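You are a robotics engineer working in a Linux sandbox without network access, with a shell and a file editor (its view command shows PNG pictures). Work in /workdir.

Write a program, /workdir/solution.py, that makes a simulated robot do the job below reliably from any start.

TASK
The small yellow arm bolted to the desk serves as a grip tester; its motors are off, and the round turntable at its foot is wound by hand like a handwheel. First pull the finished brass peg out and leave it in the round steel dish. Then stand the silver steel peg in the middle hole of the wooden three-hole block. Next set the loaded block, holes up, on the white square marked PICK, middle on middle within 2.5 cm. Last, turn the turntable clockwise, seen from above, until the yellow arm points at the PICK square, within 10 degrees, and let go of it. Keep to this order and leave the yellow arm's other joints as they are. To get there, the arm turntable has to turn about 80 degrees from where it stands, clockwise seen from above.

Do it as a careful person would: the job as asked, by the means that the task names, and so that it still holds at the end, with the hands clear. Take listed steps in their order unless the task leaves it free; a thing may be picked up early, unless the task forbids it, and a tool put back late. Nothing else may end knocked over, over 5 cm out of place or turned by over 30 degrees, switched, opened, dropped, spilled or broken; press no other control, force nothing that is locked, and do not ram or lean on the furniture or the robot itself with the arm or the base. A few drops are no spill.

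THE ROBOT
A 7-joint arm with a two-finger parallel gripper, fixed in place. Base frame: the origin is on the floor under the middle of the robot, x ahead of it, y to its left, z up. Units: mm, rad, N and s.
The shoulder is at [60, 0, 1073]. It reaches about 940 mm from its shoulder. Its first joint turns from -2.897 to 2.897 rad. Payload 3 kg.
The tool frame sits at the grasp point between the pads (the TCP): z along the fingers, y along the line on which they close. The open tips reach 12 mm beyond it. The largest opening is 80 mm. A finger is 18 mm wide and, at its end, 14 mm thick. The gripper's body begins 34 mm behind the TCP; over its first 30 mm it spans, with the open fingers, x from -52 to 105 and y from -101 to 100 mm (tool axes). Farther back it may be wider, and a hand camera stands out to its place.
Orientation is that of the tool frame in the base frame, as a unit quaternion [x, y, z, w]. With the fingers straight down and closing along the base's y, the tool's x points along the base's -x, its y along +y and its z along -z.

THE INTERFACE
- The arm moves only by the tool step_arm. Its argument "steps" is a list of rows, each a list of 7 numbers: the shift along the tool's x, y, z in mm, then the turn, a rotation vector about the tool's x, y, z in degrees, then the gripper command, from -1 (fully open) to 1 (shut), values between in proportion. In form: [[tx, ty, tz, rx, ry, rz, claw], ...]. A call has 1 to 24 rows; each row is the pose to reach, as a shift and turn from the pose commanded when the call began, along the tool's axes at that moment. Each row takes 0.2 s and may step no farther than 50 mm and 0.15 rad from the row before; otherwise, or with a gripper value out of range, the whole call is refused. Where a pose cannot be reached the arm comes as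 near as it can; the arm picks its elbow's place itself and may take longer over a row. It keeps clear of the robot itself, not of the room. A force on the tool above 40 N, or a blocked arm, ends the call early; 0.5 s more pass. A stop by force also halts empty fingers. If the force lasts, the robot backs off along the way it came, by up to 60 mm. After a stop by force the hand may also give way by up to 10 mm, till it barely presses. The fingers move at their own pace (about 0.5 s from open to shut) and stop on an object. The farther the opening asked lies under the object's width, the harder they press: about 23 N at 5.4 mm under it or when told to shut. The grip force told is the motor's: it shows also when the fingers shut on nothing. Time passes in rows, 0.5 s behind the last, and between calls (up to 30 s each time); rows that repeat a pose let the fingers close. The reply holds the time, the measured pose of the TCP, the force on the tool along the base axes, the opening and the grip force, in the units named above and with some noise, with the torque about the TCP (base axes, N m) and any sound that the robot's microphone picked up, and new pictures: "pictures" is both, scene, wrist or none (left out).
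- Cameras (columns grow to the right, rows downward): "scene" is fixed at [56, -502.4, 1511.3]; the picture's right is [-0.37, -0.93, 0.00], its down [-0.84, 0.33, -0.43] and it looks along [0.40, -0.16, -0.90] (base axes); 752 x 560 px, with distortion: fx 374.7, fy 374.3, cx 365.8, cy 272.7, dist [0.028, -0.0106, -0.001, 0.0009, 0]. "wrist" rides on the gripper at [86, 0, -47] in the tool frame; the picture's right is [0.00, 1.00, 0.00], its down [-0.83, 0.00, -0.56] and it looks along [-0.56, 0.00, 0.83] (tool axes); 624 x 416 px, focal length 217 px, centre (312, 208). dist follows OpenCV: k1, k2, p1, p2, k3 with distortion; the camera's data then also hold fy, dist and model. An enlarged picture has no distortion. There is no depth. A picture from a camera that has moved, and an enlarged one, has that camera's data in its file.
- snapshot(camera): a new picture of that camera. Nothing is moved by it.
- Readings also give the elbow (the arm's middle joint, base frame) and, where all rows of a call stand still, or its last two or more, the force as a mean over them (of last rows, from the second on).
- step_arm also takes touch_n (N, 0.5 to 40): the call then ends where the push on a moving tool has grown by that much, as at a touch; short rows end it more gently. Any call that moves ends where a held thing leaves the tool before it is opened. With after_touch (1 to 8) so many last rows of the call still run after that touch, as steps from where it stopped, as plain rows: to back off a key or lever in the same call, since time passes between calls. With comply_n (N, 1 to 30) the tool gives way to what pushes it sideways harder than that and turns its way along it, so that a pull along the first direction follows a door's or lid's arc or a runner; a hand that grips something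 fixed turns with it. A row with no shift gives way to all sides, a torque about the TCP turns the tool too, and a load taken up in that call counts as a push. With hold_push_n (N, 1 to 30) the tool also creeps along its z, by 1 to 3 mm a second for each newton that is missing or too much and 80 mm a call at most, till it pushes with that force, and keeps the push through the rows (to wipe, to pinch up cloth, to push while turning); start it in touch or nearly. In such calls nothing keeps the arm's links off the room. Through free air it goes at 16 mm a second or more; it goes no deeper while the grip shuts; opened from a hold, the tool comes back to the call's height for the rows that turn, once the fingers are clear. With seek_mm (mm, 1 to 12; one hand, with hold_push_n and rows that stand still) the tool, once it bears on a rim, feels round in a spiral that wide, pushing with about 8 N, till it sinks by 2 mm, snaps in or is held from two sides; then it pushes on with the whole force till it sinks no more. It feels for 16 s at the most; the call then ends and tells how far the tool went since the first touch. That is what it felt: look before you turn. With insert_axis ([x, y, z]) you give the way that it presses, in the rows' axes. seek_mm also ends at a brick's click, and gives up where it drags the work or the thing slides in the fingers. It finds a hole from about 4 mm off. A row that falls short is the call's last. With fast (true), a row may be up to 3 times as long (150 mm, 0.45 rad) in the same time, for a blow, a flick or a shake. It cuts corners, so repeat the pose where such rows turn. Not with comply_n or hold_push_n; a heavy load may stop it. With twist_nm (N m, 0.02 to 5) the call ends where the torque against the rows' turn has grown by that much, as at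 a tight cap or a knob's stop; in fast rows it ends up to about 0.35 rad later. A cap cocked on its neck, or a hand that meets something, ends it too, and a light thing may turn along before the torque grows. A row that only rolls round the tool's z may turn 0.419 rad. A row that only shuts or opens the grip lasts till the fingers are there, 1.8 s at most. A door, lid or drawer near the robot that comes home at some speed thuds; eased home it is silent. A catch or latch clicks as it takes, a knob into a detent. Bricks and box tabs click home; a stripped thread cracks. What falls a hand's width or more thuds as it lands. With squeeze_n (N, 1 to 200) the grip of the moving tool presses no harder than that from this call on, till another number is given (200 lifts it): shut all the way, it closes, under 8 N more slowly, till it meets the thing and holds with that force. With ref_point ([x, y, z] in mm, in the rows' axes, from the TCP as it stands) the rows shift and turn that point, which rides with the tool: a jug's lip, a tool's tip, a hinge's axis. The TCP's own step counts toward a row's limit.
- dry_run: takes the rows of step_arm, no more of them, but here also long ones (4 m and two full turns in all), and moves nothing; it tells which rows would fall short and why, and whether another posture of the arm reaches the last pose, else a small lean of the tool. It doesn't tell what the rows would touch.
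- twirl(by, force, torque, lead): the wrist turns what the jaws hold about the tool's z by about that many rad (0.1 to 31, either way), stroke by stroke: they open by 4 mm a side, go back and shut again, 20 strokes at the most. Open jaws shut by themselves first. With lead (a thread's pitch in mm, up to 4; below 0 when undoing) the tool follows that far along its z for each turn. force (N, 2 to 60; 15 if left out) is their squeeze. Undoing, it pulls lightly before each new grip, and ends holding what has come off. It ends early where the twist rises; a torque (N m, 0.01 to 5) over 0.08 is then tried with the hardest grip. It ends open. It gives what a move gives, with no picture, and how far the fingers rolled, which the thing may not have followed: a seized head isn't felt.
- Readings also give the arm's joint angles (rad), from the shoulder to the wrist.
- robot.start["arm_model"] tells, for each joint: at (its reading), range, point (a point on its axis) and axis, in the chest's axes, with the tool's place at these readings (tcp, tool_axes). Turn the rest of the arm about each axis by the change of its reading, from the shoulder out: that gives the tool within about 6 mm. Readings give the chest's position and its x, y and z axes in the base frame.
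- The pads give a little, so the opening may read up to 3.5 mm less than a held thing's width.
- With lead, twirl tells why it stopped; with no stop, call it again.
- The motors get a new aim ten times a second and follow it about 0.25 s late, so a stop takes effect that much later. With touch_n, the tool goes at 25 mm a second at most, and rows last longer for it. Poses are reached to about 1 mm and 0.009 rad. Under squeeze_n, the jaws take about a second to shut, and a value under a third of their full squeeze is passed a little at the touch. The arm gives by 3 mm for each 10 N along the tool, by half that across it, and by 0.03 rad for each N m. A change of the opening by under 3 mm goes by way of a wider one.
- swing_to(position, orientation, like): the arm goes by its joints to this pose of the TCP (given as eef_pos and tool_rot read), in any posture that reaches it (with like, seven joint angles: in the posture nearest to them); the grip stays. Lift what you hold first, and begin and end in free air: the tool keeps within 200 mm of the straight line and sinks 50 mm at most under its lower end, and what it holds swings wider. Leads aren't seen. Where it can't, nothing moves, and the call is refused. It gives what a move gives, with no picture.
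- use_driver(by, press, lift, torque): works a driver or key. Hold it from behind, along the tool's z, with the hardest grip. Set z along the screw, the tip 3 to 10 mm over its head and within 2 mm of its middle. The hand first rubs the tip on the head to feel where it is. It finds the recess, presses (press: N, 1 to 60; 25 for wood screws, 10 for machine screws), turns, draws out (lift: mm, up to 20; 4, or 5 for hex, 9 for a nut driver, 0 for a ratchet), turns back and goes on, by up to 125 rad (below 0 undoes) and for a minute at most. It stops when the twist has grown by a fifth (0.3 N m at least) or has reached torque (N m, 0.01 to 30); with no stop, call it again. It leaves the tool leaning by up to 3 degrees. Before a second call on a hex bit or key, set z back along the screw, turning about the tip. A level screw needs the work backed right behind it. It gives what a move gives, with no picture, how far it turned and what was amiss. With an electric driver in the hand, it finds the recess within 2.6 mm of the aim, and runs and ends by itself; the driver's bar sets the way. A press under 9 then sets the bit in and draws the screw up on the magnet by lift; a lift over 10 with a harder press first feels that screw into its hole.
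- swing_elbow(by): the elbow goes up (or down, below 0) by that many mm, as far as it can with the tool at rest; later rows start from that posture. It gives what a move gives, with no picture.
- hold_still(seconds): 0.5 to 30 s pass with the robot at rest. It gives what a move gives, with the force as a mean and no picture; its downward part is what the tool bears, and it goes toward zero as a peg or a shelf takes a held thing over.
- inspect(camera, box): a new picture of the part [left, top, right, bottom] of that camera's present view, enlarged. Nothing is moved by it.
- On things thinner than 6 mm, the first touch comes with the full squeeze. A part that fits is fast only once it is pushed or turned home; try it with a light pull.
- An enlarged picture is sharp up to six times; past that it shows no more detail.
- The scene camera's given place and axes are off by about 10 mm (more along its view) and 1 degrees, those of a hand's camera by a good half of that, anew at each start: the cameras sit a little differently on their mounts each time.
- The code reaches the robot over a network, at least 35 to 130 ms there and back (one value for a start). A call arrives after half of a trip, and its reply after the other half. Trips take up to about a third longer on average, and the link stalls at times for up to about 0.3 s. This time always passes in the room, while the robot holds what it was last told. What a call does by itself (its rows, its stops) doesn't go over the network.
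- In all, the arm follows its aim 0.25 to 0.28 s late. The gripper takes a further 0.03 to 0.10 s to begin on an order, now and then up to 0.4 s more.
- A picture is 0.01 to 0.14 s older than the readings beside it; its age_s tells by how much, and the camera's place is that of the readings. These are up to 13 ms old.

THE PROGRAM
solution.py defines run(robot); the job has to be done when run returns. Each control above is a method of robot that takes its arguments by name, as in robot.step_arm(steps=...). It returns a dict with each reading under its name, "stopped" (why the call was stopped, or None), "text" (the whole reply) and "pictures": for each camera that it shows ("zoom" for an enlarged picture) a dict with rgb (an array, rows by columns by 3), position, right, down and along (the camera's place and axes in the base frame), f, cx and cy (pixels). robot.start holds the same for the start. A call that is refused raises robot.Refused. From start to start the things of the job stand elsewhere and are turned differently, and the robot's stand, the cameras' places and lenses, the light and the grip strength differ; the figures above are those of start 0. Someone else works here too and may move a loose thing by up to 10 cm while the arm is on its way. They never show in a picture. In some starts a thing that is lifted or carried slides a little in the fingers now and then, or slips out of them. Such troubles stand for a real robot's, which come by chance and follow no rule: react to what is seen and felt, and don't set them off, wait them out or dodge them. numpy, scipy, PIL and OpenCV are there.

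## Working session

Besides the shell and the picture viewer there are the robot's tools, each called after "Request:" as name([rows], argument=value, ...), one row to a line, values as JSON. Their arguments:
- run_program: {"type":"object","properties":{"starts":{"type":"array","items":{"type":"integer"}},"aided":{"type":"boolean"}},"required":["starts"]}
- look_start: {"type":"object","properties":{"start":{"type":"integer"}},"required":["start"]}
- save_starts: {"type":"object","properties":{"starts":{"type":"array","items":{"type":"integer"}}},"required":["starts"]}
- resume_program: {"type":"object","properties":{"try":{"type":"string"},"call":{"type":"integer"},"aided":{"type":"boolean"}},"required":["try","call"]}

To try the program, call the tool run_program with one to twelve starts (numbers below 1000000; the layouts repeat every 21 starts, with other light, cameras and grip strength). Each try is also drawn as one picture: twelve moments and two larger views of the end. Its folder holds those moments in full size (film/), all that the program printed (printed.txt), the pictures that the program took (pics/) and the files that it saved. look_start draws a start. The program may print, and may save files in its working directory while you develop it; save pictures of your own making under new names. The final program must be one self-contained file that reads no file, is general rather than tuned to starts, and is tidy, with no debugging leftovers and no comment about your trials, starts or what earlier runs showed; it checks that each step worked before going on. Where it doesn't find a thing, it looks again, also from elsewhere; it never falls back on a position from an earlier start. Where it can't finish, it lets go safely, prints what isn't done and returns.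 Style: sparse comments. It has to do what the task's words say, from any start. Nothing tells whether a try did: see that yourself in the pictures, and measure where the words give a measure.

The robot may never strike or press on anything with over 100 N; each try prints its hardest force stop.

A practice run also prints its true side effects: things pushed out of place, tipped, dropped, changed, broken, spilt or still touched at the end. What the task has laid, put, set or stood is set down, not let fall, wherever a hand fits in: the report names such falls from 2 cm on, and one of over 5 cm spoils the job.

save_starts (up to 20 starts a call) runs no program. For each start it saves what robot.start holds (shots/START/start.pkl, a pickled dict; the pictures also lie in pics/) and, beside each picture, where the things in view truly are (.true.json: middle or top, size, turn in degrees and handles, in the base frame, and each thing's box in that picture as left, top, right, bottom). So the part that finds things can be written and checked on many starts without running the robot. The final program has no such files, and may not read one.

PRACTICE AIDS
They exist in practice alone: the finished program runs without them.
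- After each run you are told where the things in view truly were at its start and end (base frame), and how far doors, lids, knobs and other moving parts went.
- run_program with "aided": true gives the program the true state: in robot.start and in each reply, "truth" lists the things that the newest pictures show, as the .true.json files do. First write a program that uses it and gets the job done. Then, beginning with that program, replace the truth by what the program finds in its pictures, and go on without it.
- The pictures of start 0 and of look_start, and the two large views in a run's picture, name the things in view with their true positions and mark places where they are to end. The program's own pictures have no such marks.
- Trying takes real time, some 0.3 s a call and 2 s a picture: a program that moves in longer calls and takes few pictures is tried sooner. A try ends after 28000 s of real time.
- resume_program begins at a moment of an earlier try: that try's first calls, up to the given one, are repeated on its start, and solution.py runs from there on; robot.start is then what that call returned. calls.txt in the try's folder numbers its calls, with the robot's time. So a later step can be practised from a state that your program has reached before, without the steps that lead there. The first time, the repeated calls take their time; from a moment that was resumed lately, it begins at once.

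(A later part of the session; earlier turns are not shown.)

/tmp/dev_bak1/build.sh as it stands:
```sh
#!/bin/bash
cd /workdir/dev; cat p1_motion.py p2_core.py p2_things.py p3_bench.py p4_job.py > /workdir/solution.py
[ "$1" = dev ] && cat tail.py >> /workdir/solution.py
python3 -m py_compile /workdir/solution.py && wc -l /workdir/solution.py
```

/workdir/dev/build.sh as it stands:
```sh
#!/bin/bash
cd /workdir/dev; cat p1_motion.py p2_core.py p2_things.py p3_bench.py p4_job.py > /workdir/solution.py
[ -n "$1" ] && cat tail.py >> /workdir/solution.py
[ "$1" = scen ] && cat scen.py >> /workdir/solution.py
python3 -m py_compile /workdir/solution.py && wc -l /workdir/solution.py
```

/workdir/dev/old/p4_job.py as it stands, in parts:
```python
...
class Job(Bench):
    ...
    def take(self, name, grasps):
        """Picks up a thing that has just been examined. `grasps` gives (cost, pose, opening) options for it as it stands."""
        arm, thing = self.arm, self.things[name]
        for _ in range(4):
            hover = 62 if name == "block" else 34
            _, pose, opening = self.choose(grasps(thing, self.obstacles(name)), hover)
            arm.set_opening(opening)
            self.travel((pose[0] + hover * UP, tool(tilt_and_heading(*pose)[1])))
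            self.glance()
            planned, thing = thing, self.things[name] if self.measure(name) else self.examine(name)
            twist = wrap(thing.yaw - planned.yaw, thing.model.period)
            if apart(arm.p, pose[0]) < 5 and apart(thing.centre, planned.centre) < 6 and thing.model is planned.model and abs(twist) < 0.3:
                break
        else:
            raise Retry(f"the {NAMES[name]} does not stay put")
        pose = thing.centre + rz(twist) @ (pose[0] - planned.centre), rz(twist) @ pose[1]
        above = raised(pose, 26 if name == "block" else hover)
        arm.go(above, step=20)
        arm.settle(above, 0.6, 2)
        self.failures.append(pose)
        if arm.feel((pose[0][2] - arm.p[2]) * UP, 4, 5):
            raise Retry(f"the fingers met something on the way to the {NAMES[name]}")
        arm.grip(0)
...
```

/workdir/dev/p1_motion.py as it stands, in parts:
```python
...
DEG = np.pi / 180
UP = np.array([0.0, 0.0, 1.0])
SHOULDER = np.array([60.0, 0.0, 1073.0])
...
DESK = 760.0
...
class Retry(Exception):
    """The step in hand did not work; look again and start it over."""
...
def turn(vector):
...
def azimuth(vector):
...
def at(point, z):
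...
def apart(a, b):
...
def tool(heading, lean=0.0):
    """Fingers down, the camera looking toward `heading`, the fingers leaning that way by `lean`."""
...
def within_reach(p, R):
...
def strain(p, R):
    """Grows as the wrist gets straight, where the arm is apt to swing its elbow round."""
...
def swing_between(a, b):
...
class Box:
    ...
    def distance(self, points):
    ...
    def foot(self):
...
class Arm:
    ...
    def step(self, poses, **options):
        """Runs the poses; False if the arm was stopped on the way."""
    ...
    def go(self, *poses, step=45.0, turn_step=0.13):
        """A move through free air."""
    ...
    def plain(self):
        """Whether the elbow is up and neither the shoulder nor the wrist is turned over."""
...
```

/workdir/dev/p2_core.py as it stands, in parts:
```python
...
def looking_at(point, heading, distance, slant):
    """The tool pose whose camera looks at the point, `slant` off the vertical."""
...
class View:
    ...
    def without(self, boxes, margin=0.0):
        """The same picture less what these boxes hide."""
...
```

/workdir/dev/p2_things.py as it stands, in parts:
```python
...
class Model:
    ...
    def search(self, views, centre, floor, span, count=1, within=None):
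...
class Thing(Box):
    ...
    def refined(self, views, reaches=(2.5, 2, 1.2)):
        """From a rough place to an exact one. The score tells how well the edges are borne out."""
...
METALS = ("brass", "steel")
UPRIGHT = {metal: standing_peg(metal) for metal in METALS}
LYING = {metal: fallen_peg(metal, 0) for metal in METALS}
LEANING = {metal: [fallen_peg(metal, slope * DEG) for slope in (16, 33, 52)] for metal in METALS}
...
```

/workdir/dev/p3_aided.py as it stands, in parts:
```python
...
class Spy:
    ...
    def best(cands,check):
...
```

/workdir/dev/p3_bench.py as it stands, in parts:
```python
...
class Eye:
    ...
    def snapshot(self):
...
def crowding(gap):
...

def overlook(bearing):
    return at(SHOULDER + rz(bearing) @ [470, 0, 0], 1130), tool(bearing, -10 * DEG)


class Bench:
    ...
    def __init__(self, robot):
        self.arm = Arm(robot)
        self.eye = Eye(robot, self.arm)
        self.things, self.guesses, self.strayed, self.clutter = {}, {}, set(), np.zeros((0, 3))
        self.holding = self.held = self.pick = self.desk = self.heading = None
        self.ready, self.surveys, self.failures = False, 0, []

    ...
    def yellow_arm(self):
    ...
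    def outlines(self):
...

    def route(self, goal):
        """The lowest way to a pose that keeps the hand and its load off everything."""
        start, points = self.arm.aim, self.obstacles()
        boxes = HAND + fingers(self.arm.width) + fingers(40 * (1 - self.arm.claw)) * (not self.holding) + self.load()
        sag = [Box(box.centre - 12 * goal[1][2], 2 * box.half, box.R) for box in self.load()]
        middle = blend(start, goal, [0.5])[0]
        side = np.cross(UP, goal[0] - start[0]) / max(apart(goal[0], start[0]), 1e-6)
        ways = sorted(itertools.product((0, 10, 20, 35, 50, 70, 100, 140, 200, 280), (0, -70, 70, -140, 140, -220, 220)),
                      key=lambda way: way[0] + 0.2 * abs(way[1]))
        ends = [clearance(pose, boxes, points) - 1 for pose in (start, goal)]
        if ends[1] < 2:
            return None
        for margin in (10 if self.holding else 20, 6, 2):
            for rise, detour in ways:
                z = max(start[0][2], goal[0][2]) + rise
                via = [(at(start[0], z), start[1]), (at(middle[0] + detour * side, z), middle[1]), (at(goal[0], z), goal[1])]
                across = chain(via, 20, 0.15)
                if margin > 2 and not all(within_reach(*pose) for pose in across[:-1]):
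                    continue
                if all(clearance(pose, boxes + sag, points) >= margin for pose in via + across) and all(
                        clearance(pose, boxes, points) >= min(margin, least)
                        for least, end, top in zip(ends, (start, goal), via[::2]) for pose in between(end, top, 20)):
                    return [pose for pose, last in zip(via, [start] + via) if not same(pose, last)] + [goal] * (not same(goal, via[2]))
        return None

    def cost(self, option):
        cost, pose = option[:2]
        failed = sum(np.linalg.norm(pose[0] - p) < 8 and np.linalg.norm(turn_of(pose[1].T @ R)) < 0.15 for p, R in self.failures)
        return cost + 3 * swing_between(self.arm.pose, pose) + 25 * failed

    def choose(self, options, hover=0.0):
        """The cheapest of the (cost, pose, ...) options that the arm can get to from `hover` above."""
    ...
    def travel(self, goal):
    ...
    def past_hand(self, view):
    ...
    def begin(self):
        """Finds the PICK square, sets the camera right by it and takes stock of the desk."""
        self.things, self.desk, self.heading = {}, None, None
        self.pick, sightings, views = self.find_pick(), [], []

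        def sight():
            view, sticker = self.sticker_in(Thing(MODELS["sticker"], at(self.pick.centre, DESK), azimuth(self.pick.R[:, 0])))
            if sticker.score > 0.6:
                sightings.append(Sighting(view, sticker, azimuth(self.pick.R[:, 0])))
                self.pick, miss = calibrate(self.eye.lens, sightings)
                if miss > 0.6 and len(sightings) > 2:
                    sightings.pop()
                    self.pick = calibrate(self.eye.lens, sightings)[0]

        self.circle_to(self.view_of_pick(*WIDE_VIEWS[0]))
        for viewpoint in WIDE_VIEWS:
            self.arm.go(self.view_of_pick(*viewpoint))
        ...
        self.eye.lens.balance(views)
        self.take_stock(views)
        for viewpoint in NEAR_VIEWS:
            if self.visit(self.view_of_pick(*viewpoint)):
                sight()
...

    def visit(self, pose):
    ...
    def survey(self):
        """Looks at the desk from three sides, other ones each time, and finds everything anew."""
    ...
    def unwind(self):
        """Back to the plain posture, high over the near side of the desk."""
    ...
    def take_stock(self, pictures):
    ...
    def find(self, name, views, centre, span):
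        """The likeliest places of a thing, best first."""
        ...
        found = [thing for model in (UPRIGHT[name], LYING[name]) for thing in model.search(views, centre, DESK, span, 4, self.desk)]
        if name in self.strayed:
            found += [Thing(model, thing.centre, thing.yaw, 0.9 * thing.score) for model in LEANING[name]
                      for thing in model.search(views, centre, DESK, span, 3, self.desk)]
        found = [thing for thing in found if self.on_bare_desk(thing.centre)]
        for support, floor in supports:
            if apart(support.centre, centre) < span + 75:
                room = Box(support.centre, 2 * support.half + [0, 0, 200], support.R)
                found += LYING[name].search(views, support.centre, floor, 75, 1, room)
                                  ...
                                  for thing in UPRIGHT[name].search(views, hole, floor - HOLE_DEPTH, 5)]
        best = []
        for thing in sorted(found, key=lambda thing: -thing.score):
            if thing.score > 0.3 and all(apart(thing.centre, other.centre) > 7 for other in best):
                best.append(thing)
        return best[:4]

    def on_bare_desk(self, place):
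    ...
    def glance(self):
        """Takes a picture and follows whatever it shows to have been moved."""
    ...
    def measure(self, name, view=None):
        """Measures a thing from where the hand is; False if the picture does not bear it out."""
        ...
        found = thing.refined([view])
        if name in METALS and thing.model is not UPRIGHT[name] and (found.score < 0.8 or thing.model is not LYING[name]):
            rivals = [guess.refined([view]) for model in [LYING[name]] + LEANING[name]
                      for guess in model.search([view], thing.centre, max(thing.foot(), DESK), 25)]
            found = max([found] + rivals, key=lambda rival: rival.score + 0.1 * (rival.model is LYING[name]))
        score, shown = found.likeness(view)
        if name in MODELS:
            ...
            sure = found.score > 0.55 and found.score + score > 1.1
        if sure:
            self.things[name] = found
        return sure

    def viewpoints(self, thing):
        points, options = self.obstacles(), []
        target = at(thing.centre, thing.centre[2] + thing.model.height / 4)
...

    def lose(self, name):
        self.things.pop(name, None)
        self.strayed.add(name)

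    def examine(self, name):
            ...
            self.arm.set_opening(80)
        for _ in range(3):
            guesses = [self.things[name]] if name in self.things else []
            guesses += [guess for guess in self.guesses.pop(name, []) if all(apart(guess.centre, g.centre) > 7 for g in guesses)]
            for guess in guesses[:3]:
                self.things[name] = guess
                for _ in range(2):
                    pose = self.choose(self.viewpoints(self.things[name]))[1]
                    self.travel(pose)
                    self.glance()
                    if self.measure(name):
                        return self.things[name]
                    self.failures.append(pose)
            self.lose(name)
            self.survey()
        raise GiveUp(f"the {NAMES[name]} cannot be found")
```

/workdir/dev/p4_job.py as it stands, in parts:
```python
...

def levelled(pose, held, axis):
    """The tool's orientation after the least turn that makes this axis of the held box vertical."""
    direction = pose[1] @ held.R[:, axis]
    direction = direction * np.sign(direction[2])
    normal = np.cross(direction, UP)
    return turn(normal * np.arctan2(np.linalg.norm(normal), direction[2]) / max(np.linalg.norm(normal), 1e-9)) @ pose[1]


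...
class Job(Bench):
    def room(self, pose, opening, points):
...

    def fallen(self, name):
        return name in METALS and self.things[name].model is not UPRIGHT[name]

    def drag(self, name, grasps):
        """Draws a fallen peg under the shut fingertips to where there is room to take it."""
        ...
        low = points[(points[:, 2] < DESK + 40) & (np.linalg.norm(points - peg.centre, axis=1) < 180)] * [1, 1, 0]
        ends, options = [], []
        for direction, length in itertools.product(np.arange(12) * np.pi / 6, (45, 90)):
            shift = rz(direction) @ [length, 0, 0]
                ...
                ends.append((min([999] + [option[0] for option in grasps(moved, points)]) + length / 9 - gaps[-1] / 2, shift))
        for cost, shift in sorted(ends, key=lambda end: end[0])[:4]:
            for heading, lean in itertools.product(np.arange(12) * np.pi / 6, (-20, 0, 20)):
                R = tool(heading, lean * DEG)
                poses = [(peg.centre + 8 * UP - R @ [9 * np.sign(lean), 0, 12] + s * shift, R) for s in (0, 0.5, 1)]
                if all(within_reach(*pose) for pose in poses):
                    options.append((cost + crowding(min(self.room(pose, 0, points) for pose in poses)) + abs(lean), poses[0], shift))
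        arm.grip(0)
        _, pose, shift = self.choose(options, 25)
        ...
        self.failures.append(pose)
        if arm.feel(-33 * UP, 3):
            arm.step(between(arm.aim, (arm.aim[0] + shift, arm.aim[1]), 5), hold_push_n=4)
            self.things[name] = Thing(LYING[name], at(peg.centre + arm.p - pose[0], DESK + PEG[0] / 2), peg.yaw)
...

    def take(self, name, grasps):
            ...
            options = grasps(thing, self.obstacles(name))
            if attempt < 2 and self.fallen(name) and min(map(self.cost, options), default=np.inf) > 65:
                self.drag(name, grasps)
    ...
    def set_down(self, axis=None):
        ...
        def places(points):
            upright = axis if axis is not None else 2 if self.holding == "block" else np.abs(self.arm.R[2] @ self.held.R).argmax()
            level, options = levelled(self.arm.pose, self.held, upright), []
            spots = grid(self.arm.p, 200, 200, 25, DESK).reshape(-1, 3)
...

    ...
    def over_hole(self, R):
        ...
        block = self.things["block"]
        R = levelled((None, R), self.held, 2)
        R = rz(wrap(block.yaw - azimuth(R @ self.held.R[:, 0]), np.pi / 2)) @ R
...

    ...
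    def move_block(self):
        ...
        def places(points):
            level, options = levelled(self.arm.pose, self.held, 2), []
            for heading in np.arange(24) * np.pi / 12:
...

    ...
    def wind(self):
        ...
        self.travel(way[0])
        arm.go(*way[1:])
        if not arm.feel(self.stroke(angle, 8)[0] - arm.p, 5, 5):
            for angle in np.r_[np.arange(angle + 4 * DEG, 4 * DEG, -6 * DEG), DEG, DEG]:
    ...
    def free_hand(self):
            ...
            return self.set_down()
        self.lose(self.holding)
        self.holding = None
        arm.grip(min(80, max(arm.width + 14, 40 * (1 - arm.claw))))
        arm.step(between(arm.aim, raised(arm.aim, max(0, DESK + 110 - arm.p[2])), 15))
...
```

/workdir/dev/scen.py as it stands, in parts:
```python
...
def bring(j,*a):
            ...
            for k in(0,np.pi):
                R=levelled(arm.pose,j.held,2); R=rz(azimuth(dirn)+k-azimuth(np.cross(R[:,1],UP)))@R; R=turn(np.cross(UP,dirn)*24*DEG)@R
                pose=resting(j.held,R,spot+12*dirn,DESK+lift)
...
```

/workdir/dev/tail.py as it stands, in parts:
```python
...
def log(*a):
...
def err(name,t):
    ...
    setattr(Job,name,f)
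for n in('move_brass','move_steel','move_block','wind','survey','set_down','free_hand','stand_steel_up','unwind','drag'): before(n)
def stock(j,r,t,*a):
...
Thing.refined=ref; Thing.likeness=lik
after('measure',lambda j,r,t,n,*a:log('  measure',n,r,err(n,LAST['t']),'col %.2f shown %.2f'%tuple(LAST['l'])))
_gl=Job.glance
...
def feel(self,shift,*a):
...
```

```bash
cd /workdir; rm -rf /tmp/dev_bak2; cp -r dev /tmp/dev_bak2; cat > /tmp/e.py <<'EOF'
import sys; sys.path.insert(0,'dev'); from sub import sub
sub('dev/p3_bench.py',[
('''        self.things, self.guesses, self.strayed, self.clutter = {}, {}, set(), np.zeros((0, 3))
''','''        self.things, self.guesses, self.strayed = {}, {}, {}
        self.clutter = self.doubtful = np.zeros((0, 3))
'''),
('''    def route(self, goal):''','''    def fallen(self, name):
        return name in METALS and name in self.things and self.things[name].model is not UPRIGHT[name]

    def route(self, goal):'''),
("return cost + 3 * swing_between(self.arm.pose, pose) + 25 * failed","return cost + 3 * swing_between(self.arm.pose, pose) + strain(*pose) + 25 * failed"),
('''        self.take_stock(views)
        self.ready = True
''','''        self.take_stock(views)
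        self.ready, self.doubtful = True, self.clutter
'''),
("        if name in self.strayed:\n            found +=","        if name in self.strayed or self.fallen(name):\n            found +="),
('''        found = [thing for thing in found if self.on_bare_desk(thing.centre)]
''','''        found = [thing for thing in found if self.on_bare_desk(thing.centre)]
        for thing in found:
            thing.score -= 0.25 * (np.linalg.norm((self.doubtful - thing.centre)[:, :2], axis=1) < 8).any()
'''),
('''        best = []
        for thing in sorted(found, key=lambda thing: -thing.score):
            if thing.score > 0.3 and all(apart(thing.centre, other.centre) > 7 for other in best):
                best.append(thing)
        return best[:4]
''','''        return distinct(sorted((thing for thing in found if thing.score > 0.3), key=lambda thing: -thing.score))[:4]
'''),
('''def overlook(bearing):''','''def distinct(things):
    kept = []
    for thing in things:
        if all(apart(thing.centre, other.centre) > 7 for other in kept):
            kept.append(thing)
    return kept


def overlook(bearing):'''),
('''        if name in METALS and thing.model is not UPRIGHT[name] and (found.score < 0.8 or thing.model is not LYING[name]):
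            rivals = [guess.refined([view]) for model in [LYING[name]] + LEANING[name]
                      for guess in model.search([view], thing.centre, max(thing.foot(), DESK), 25)]
            found = max([found] + rivals, key=lambda rival: rival.score + 0.1 * (rival.model is LYING[name]))
''','''        astray = name in METALS and (self.fallen(name) or name in self.strayed)
        if astray and (found.score < 0.8 or thing.model in LEANING[name]):
            rivals = [found] + [guess.refined([view]) for model in [LYING[name]] + LEANING[name]
                                for guess in model.search([view], thing.centre, max(thing.foot(), DESK), 35)]
            found = max((rival for rival in rivals if rival.model not in LEANING[name] or abs(rival.R[2, 2]) > 0.12),
                        key=lambda rival: rival.score - 0.1 * (rival.model in LEANING[name]), default=found)
'''),
('''        if sure:
            self.things[name] = found
        return sure
''','''        if sure:
            self.things[name] = found
            self.strayed.pop(name, None)
            self.clutter = self.clutter[found.distance(self.clutter * [1, 1, 0] + found.centre * UP) > 8 * astray]
        return sure
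'''),
('''    def lose(self, name):
        self.things.pop(name, None)
        self.strayed.add(name)
''','''    def lose(self, name, place):
        self.things.pop(name, None)
        self.strayed.setdefault(name, at(place, DESK))

    def look_about(self, name):
        """Looks from all sides at where a thing was lost, and adds to the guesses."""
        place = self.strayed[name]
        bearing = azimuth(place - SHOULDER) + (0, 14, -14)[self.surveys % 3] * DEG
        self.things.pop(name, None)
        screens = self.yellow_arm() + [box for box in self.outlines() if box is not self.things.get("dish")]
        views = [self.past_hand(self.eye.snapshot()).without(screens, 1) for quarter in range(-1, 3)
                 if self.visit(looking_at(place, bearing + quarter * np.pi / 2, 310, 20 * DEG))]
        found = self.find(name, views, place, 200) if views else []
        self.guesses[name] = sorted(found + self.guesses.get(name, []), key=lambda thing: -thing.score)

    def confirm(self, name):
        for _ in range(2):
            try:
                pose = self.choose(self.viewpoints(self.things[name]))[1]
            except Retry:
                return False
            self.travel(pose)
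            self.glance()
            if self.measure(name):
                return True
            self.failures.append(pose)
        return False
'''),
('''        for _ in range(3):
            guesses = [self.things[name]] if name in self.things else []
            guesses += [guess for guess in self.guesses.pop(name, []) if all(apart(guess.centre, g.centre) > 7 for g in guesses)]
            for guess in guesses[:3]:
                self.things[name] = guess
                for _ in range(2):
                    pose = self.choose(self.viewpoints(self.things[name]))[1]
                    self.travel(pose)
                    self.glance()
                    if self.measure(name):
                        return self.things[name]
                    self.failures.append(pose)
            self.lose(name)
            self.survey()
''','''        for _ in range(4):
            if name in self.strayed:
                self.look_about(name)
            guesses = distinct(([self.things[name]] if name in self.things else []) + self.guesses.pop(name, []))[:3]
            for guess in guesses:
                self.things[name] = guess
                if self.confirm(name):
                    return self.things[name]
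                self.doubtful = np.vstack([self.doubtful, guess.centre])
            self.lose(name, (guesses + [self.pick])[0].centre)
            self.survey()
'''),
])
sub('dev/p4_job.py',[
('''def levelled(pose, held, axis):
    """The tool's orientation after the least turn that makes this axis of the held box vertical."""
    direction = pose[1] @ held.R[:, axis]
    direction = direction * np.sign(direction[2])
    normal = np.cross(direction, UP)
    return turn(normal * np.arctan2(np.linalg.norm(normal), direction[2]) / max(np.linalg.norm(normal), 1e-9)) @ pose[1]
''','''def levelled(R, held, axis):
    """The tool's orientation after the least turn that makes this axis of the held box vertical, the fingers downward."""
    direction = R @ held.R[:, axis] * (-1 if held.R[2, axis] > 0 else 1)
    normal = np.cross(direction, UP)
    return turn(normal * np.arctan2(np.linalg.norm(normal), direction[2]) / max(np.linalg.norm(normal), 1e-9)) @ R
'''),
('''    def fallen(self, name):
        return name in METALS and self.things[name].model is not UPRIGHT[name]

''',''),
("levelled(self.arm.pose, self.held, upright)","levelled(self.arm.R, self.held, upright)"),
("levelled((None, R), self.held, 2)","levelled(R, self.held, 2)"),
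("levelled(self.arm.pose, self.held, 2)","levelled(self.arm.R, self.held, 2)"),
('''        ends, options = [], []
''','''        ends, touches = [], []
'''),
('''        for cost, shift in sorted(ends, key=lambda end: end[0])[:4]:
            for heading, lean in itertools.product(np.arange(12) * np.pi / 6, (-20, 0, 20)):
                R = tool(heading, lean * DEG)
                poses = [(peg.centre + 8 * UP - R @ [9 * np.sign(lean), 0, 12] + s * shift, R) for s in (0, 0.5, 1)]
                if all(within_reach(*pose) for pose in poses):
                    options.append((cost + crowding(min(self.room(pose, 0, points) for pose in poses)) + abs(lean), poses[0], shift))
''','''        for quarter, along, (lean, x), y in itertools.product(np.arange(0, 4, 0.5), (0, 20, -20), FINGERTIP, (0, 11, -11)):
            R = tool(peg.yaw + quarter * np.pi / 2, lean * DEG)
            pose = peg.centre + along * peg.R[:, 2] + 8 * UP - R @ [x, y, 12], R
            if within_reach(*pose):
                touches.append((abs(lean) + abs(x) + abs(y) + abs(along), pose))
        touches.sort(key=lambda touch: touch[0] + crowding(self.room(touch[1], 0, points)))
        options = [(cost + awkward + crowding(min(self.room((p + s * shift, R), 0, points) for s in (0, 0.5, 1))), (p, R), shift)
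                   for cost, shift in sorted(ends, key=lambda end: end[0])[:4]
                   for awkward, (p, R) in touches[:25] if within_reach(p + shift, R)]
'''),
("        if arm.feel(-33 * UP, 3):\n","        if arm.feel(-33 * UP, 3) and arm.p[2] < pose[0][2] + 8:\n"),
("default=np.inf) > 65:","default=np.inf) > 100:"),
('''

def levelled(''','''
# Ways to press with the shut fingers: their lean, and where along the tool's x they touch.
FINGERTIP = ((0, 0), (0, 7), (0, -7), (20, 9), (-20, -9))


def levelled('''),
('''        arm.go(*way[1:])
''','''        arm.go(way[1])
        if abs(arm.joints[2]) > 1.5 or arm.joints[4] > -0.8 or arm.joints[5] < 0.4:
            arm.go(way[0])
            self.unwind()
            raise Retry("the elbow would not clear the desk")
        arm.go(way[2])
'''),
('''        self.lose(self.holding)
        self.holding = None
''','''        if self.holding:
            self.lose(self.holding, arm.p)
            self.holding = None
'''),
('''                    return
                step()
''','''                    return
                if not self.arm.plain():
                    self.unwind()
                step()
'''),
])
sub('dev/scen.py',[("levelled(arm.pose,","levelled(arm.R,")])
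sub('dev/tail.py',[("err(n,LAST['t']),'col","err(n,j.things[n] if r else LAST['t']),'col"),("'unwind','drag'","'unwind','drag','look_about'")])
EOF
python3 /tmp/e.py; cat dev/joints.py; for r in runs/01[345]_start*; do python3 - $r <<'EOF'
import sys,json,numpy as np
d=sys.argv[1]; w=None; out=[]
for l in open(d+'/log.jsonl'):
    r=json.loads(l)
    if r[0]=='note':
        if '>> wind' in r[1]: w=0
    elif w is not None and r[0]=='step_arm':
        w+=1
        if w<=3: out.append(np.round(r[3]['joint angles'],1).tolist())
print(d,out[:3])
EOF
done
```

```text
import json,sys
d=sys.argv[1]
for a,b in (map(int,x.split('-')) for x in sys.argv[2:]):
    for l in open(d+'/log.jsonl'):
        r=json.loads(l)
        if r[0]=='note' or not a<=r[1]<=b: continue
        o=r[3]
        if r[0]=='dry_run': print(r[1],'dry',o['text'][:220].replace('\n',' '))
        elif 'eef_pos' in o: print(r[1],r[0][:5],o['eef_pos'],o.get('joint angles'),o['elbow'],o['contact_force'],r[4]['arm turntable'].get('now'),o['stopped'] and o['stopped'][:70])
    print()
runs/013_start21 []
runs/013_start23 [[-0.0, 0.2, 0.2, 2.1, -0.1, 0.7, -0.4], [-0.2, 0.2, 0.3, 2.2, -0.4, 0.5, -2.2], [0.0, 0.8, 0.0, 1.7, -2.7, 0.7, -0.3]]
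runs/013_start24 [[0.0, 0.2, 0.1, 2.1, -0.1, 0.7, -0.5], [-0.1, 0.2, 0.3, 2.2, -0.4, 0.5, -2.2], [0.1, 0.8, -0.0, 1.7, -2.7, 0.7, -0.3]]
runs/013_start27 [[0.2, 0.2, 0.0, 2.2, -0.4, 0.6, -2.1], [0.5, 0.8, -0.4, 1.6, -2.5, 0.6, -0.2], [0.4, 1.0, -0.4, 1.5, -2.5, 0.5, -0.2]]
runs/013_start34 [[-1.0, 0.3, -0.6, 2.1, 0.0, 0.5, -2.6], [-0.9, 1.6, -1.2, 1.4, 0.1, -0.6, -1.9], [-0.9, 1.6, -1.2, 1.4, 0.1, -0.6, -1.9]]
runs/013_start37 [[-0.8, 0.3, 0.0, 2.1, -0.3, 0.5, -2.5], [-0.2, 1.7, -1.3, 1.4, 0.0, -0.6, -1.7], [-0.2, 1.7, -1.4, 1.3, 0.1, -0.5, -1.7]]
runs/015_start10 [[-0.1, 0.2, 0.5, 2.1, -0.8, 0.8, -1.3], [-0.0, 0.8, 0.1, 1.7, -2.7, 0.7, -0.4], [-0.0, 0.9, 0.1, 1.5, -2.7, 0.7, -0.4]]
runs/015_start11 []
runs/015_start12 [[0.6, 0.4, -0.2, 1.9, -0.5, 0.8, -1.5], [0.6, 1.1, -0.6, 1.3, -2.4, 0.4, -0.0], [0.5, 1.2, -0.6, 1.1, -2.3, 0.3, -0.1]]
runs/015_start14 [[0.1, 0.4, 0.3, 1.9, -0.7, 0.9, -1.4], [0.2, 0.9, -0.1, 1.4, -2.6, 0.6, -0.3], [0.1, 1.1, -0.1, 1.2, -2.6, 0.5, -0.4]]
runs/015_start7 []
runs/015_start9 [[-1.9, -0.6, 2.0, 2.0, 0.3, 0.7, -2.1], [-2.4, -1.7, 1.8, 1.5, 0.1, -0.6, -1.6], [-2.5, -1.7, 1.9, 1.3, 0.1, -0.5, -1.8]]Traceback (most recent call last):
  File "<stdin>", line 3, in <module>
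FileNotFoundError: [Errno 2] No such file or directory: 'runs/014_start13/log.jsonl'
Traceback (most recent call last):
  File "<stdin>", line 3, in <module>
FileNotFoundError: [Errno 2] No such file or directory: 'runs/014_start16/log.jsonl'
Traceback (most recent call last):
  File "<stdin>", line 3, in <module>
FileNotFoundError: [Errno 2] No such file or directory: 'runs/014_start5/log.jsonl'
Traceback (most recent call last):
  File "<stdin>", line 3, in <module>
FileNotFoundError: [Errno 2] No such file or directory: 'runs/014_start9/log.jsonl'
```

```bash
cd /workdir; cat dev/exp2.py; for s in 5 9 13 16; do echo == $s; head -c 2500 runs/014_start$s/printed.txt; done
```

```text
# ===== experiment: ways in
np.set_printoptions(precision=2,suppress=True,linewidth=200)
V={
 'old':[(-265,10,205,-26,17),(-190,40,170,-26,52)],
 'a':[(-265,40,205,-47,17),(-190,40,170,-47,66),(-125,-10,125,-28,76)],
 'b':[(-265,60,205,-55,25),(-170,40,160,-47,76)],
 'c':[(-265,60,215,-60,25),(-200,60,180,-55,70),(-125,-10,125,-28,78)],
}
def run(robot):
    j=Job(robot); arm=j.arm; J={}
    old=arm.read
    def read(r): J['q']=np.array(r['joint angles']); J['e']=r['elbow']; old(r)
    arm.read=read
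    arm.set_opening(80); arm.swing(overlook(azimuth(arm.p-SHOULDER)))
    T={t['name']:t for t in robot.start['truth']}
    K=np.array(T['pick sticker']['top']); A=np.array(T['arm turntable']['pivot'])
    j.pick=Box(K,[60,60,0]); j.things={'foot plate':Thing(MODELS['foot plate'],at(A,764),0.)}
    away=azimuth(A-K); home=overlook(azimuth(K-SHOULDER)); j.circle_to(home); arm.set_opening(0)
    for n,S in V.items():
        way=[(at(A,DESK)+rz(away)@s[:3],tool(away+s[3]*DEG,s[4]*DEG)@rz(np.pi)) for s in S]+[j.stroke(80*DEG,8,32)]
        print(n)
        try:
            arm.go(raised(way[0],60))
            for k,w in enumerate(way+way[-2::-1]):
                arm.go(w); print('   ',k,J['q'],J['e'][2])
        except Retry as e:
            print('   ',e,J['q'],J['e'][2]); arm.step(between(arm.aim,(arm.aim[0]+rz(away)@[-100,0,100],arm.aim[1]),30))
        arm.step(between(arm.aim,(at(arm.aim[0],1090),arm.aim[1]),40)); arm.aim=arm.pose; arm.swing(home)
== 5
old
    0 [ 0.33  0.3  -0.08  2.02 -0.3   0.6  -2.21] 1350.1
    1 [ 0.82  0.63 -0.64  1.84 -1.2   0.3  -1.19] 1288.5
    2 [ 0.61  1.09 -0.65  1.32 -2.39  0.36 -0.03] 1158.5
    3 [ 0.8   0.64 -0.61  1.82 -1.19  0.32 -1.21] 1283.6
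    4 [ 0.32  0.3  -0.08  2.02 -0.29  0.61 -2.22] 1350.3
a
    0 [ 0.29  0.36  0.03  1.9  -0.39  0.8  -1.74] 1338.9
    1 [ 0.65  0.67 -0.28  1.7  -1.33  0.95 -0.91] 1270.4
    2 [ 0.6   0.85 -0.42  1.6  -1.9   0.66 -0.55] 1224.8
    3 [ 0.45  1.   -0.41  1.36 -2.44  0.47 -0.2 ] 1177.4
    4 [ 0.62  0.85 -0.44  1.6  -1.89  0.67 -0.55] 1225.0
    5 [ 0.67  0.67 -0.31  1.71 -1.33  0.93 -0.9 ] 1274.4
    6 [ 0.28  0.36  0.04  1.9  -0.41  0.8  -1.74] 1339.5
b
    0 [ 0.3   0.4   0.09  1.84 -0.61  0.89 -1.41] 1332.1
    1 [ 0.62  0.77 -0.22  1.6  -1.49  1.08 -0.81] 1243.7
    2 [ 0.39  0.97 -0.32  1.38 -2.43  0.5  -0.28] 1188.4
    3 [ 0.65  0.78 -0.26  1.6  -1.47  1.06 -0.81] 1241.5
    4 [ 0.32  0.39  0.06  1.86 -0.6   0.87 -1.42] 1333.8
c
    0 [ 0.31  0.4   0.09  1.81 -0.58  0.96 -1.36] 1331.9
    1 [ 0.62  0.72 -0.15  1.6  -1.29  1.2  -0.89] 1257.4
    2 [ 0.53  0.83 -0.32  1.61 -1.97  0.75 -0.54] 1227.5
    3 [ 0.38  0.98 -0.32  1.37 -2.44  0.5  -0.26] 1184.8
    4 [ 0.54  0.84 -0.33  1.59 -1.96  0.75 -0.55] 1223.1
    5 [ 0.64  0.71 -0.18  1.6  -1.28  1.19 -0.9 ] 1259.7
    6 [ 0.33  0.4   0.07  1.81 -0.58  0.95 -1.36] 1329.9
== 9
old
    0 [ 0.34  0.26 -0.26  2.11 -0.17  0.53 -2.46] 1359.1
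    1 [ 0.99  0.81 -1.04  1.99 -0.79 -0.07 -1.49] 1259.5
    2 [ 0.74  1.72 -1.33  1.48  0.06 -0.55 -1.65] 1007.7
    3 [ 1.05  0.86 -1.06  2.04 -0.46 -0.11 -1.76] 1250.2
    4 [ 0.4   0.27 -0.33  2.11 -0.13  0.52 -2.49] 1356.9
a
    0 [ 0.1   0.3   0.05  2.   -0.4   0.71 -1.88] 1348.6
    1 [ 0.52  0.59 -0.3   1.83 -1.51  0.82 -0.83] 1294.1
    2 [ 0.44  0.79 -0.4   1.68 -2.15  0.63 -0.4 ] 1240.3
    3 [ 0.25  0.96 -0.32  1.4  -2.72  0.49 -0.06] 1190.3
    4 [ 0.44  0.81 -0.41  1.65 -2.15  0.62 -0.4 ] 1237.5
    5 [ 0.53  0.59 -0.32  1.83 -1.5   0.81 -0.83] 1291.7
    6 [ 0.13  0.29  0.02  2.01 -0.4   0.71 -1.87] 1350.9
b
    0 [ 0.15  0.31  0.06  1.99 -0.62  0.77 -1.53] 1348.6
    1 [ 0.48  0.69 -0.24  1.74 -1.66  0.98 -0.72] 1261.9
    2 [ 0.19  0.95 -0.24  1.4  -2.72  0.5  -0.12] 1195.1
    3 [ 0.52  0.68 -0.28  1.77 -1.65  0.96 -0.71] 1268.8
    4 [ 0.2   0.32  0.02  1.99 -0.62  0.76 -1.52] 1349.2
c
    0 [ 0.18  0.31  0.04  1.96 -0.59  0.83 -1.48] 1350.0
    1 [ 0.46  0.6  -0.13  1.78 -1.45  1.09 -0.83] 1287.8
    2 [ 0.35  0.78 -0.27  1.68 -2.21  0.72 -0.41] 1241.6
    3 [ 0.18  0.94 -0.22  1.4  -2.72  0.51 -0.14] 1193.0
    4 [ 0.35  0.79 -0.28  1.67 -2.2   0.72 -0.42] 1240.4
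    5 [ 0.48  0.61 -0.16  1.77 -1.43  1.08 -0.84] 1285.5
    6 [ 0.16  0.31  0.06  1.96 -0.6   0.83 -1.48] 1349.5
== 13
old
    0 [-1.45  0.28 -0.06  2.06 -0.26  0.55 -2.41] 1355.2
    1 [-0.77  0.71 -0.87  1.87 -1.3   0.04 -1.12] 1275.4
    2 [-0.87  1.71 -1.33  1.46  0.05 -0.56 -1.65] 1006.8
    3 [-0.58  0.86 -1.03  2.   -0.51 -0.12 -1.73] 1246.3
    4 [-1.25  0.29 -0.26  2.06 -0.14  0.55 -2.5 ] 1349.7
a
    0 [-1.42  0.32 -0.02  1.98 -0.37  0.7  -1.92] 1347.6
    1 [-1.    0.62 -0.39  1.81 -1.47  0.77 -0.85] 1286.9
    2 [-1.08  0.85 -0.5   1.61 -2.12  0.55 -0.37] 1229.3
    3 [-1.29  1.01 -0.39  1.32 -2.73  0.44  0.02] 1177.7
    4 [-1.06  0.87 -0.53  1.6  -2.11  0.55 -0.36] 1220.8
    5 [-0.94  0.64 -0.46  1.81 -1.44  0.73 -0.85] 1281.6
    6 [-1.38  0.31 -0.07  1.99 -0.35  0.69 -1.94] 1347.7
b
    0 [-1.38  0.33  0.01  1.97 -0.6   0.76 -1.56] 1344.9
    1 [-1.03  0.72 -0.33  1.72 -1.61  0.92 -0.73] 1258.0
    2 [-1.36  0.99 -0.3   1.33 -2.72  0.46 -0.08] 1178.5
    3 [-1.01  0.72 -0.36  1.72 -1.61  0.9  -0.72] 1258.9
    4 [-1.33  0.33 -0.05  1.97 -0.58  0.73 -1.58] 1342.7
c
    0 [-1.38  0.32  0.01  1.93 -0.59  0.82 -1.5 ] 1344.5
    1 [-1.04  0.63 -0.24  1.75 -1.4   1.03 -0.84] 1280.6
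    2 [-1.18  0.82 -0.36  1.62 -2.19  0.66 -0.39] 1231.5
    3 [-1.36  0.98 -0.29  1.34 -2.74  0.46 -0.06] 1184.3
    4 [-1.16  0.83 -0.39  1.62 -2.18  0.65 -0.38] 1232.0
    5 [-1.03  0.64 -0.26  1.75 -1.39  1.02 -0.86] 1279.4
    6 [-1.33  0.33 -0.03  1.93 -0.56  0.82 -1.51] 1344.7
== 16
old
    0 [-0.76  0.3  -0.02  2.04 -0.24  0.55 -2.49] 1352.3
    1 [-0.1   0.7  -0.81  1.83 -1.35  0.03 -1.13] 1279.7
    2 [-0.61  1.03 -0.32  1.26 -2.79  0.42  0.  ] 1168.3
    3 [-0.11  0.68 -0.78  1.83 -1.43  0.04 -1.06] 1281.7
    4 [-0.83  0.3   0.05  2.04 -0.27  0.55 -2.47] 1352.2
a
    0 [-0.76  0.33  0.06  1.97 -0.41  0.7  -1.95] 1345.7
    1 [-0.31  0.61 -0.35  1.8  -1.53  0.74 -0.84] 1285.2
    2 [-0.4   0.85 -0.44  1.58 -2.21  0.56 -0.35] 1224.5
    3 [-0.61  1.02 -0.31  1.27 -2.81  0.43  0.01] 1173.2
    4 [-0.38  0.86 -0.46  1.57 -2.2   0.55 -0.35] 1222.6
    5 [-0.27  0.63 -0.4   1.8  -1.51  0.71 -0.84] 1283.3
    6 [-0.71  0.33  0.    1.97 -0.38  0.69 -1.97] 1345.6
b
    0 [-0.67  0.34  0.02  1.96 -0.61  0.73 -1.61] 1345.4
    1 [-0.35  0.71 -0.27  1.71 -1.69  0.91 -0.71] 1258.7
    2 [-0.67  1.01 -0.23  1.28 -2.8   0.44 -0.07] 1174.4
    3 [-0.32  0.71 -0.31  1.72 -1.68  0.89 -0.71] 1262.7
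    4 [-0.65  0.34  0.    1.96 -0.61  0.73 -1.61] 1341.8
c
    0 [-0.68  0.34  0.04  1.92 -0.59  0.81 -1.54] 1343.7
    1 [-0.37  0.62 -0.17  1.76 -1.49  1.02 -0.84] 1284.5
    2 [-0.49  0.83 -0.31  1.6  -2.27  0.66 -0.38] 1228.0
    3 [-0.68  1.01 -0.22  1.28 -2.82  0.45 -0.07] 1176.2
    4 [-0.47  0.83 -0.33  1.59 -2.25  0.65 -0.38] 1229.6
    5 [-0.34  0.62 -0.22  1.76 -1.47  1.   -0.84] 1285.2
    6 [-0.66  0.33  0.02  1.93 -0.59  0.8  -1.55] 1346.6
```

```bash
cd /workdir; dev/build.sh scen
```

```text
1661 /workdir/solution.py
```

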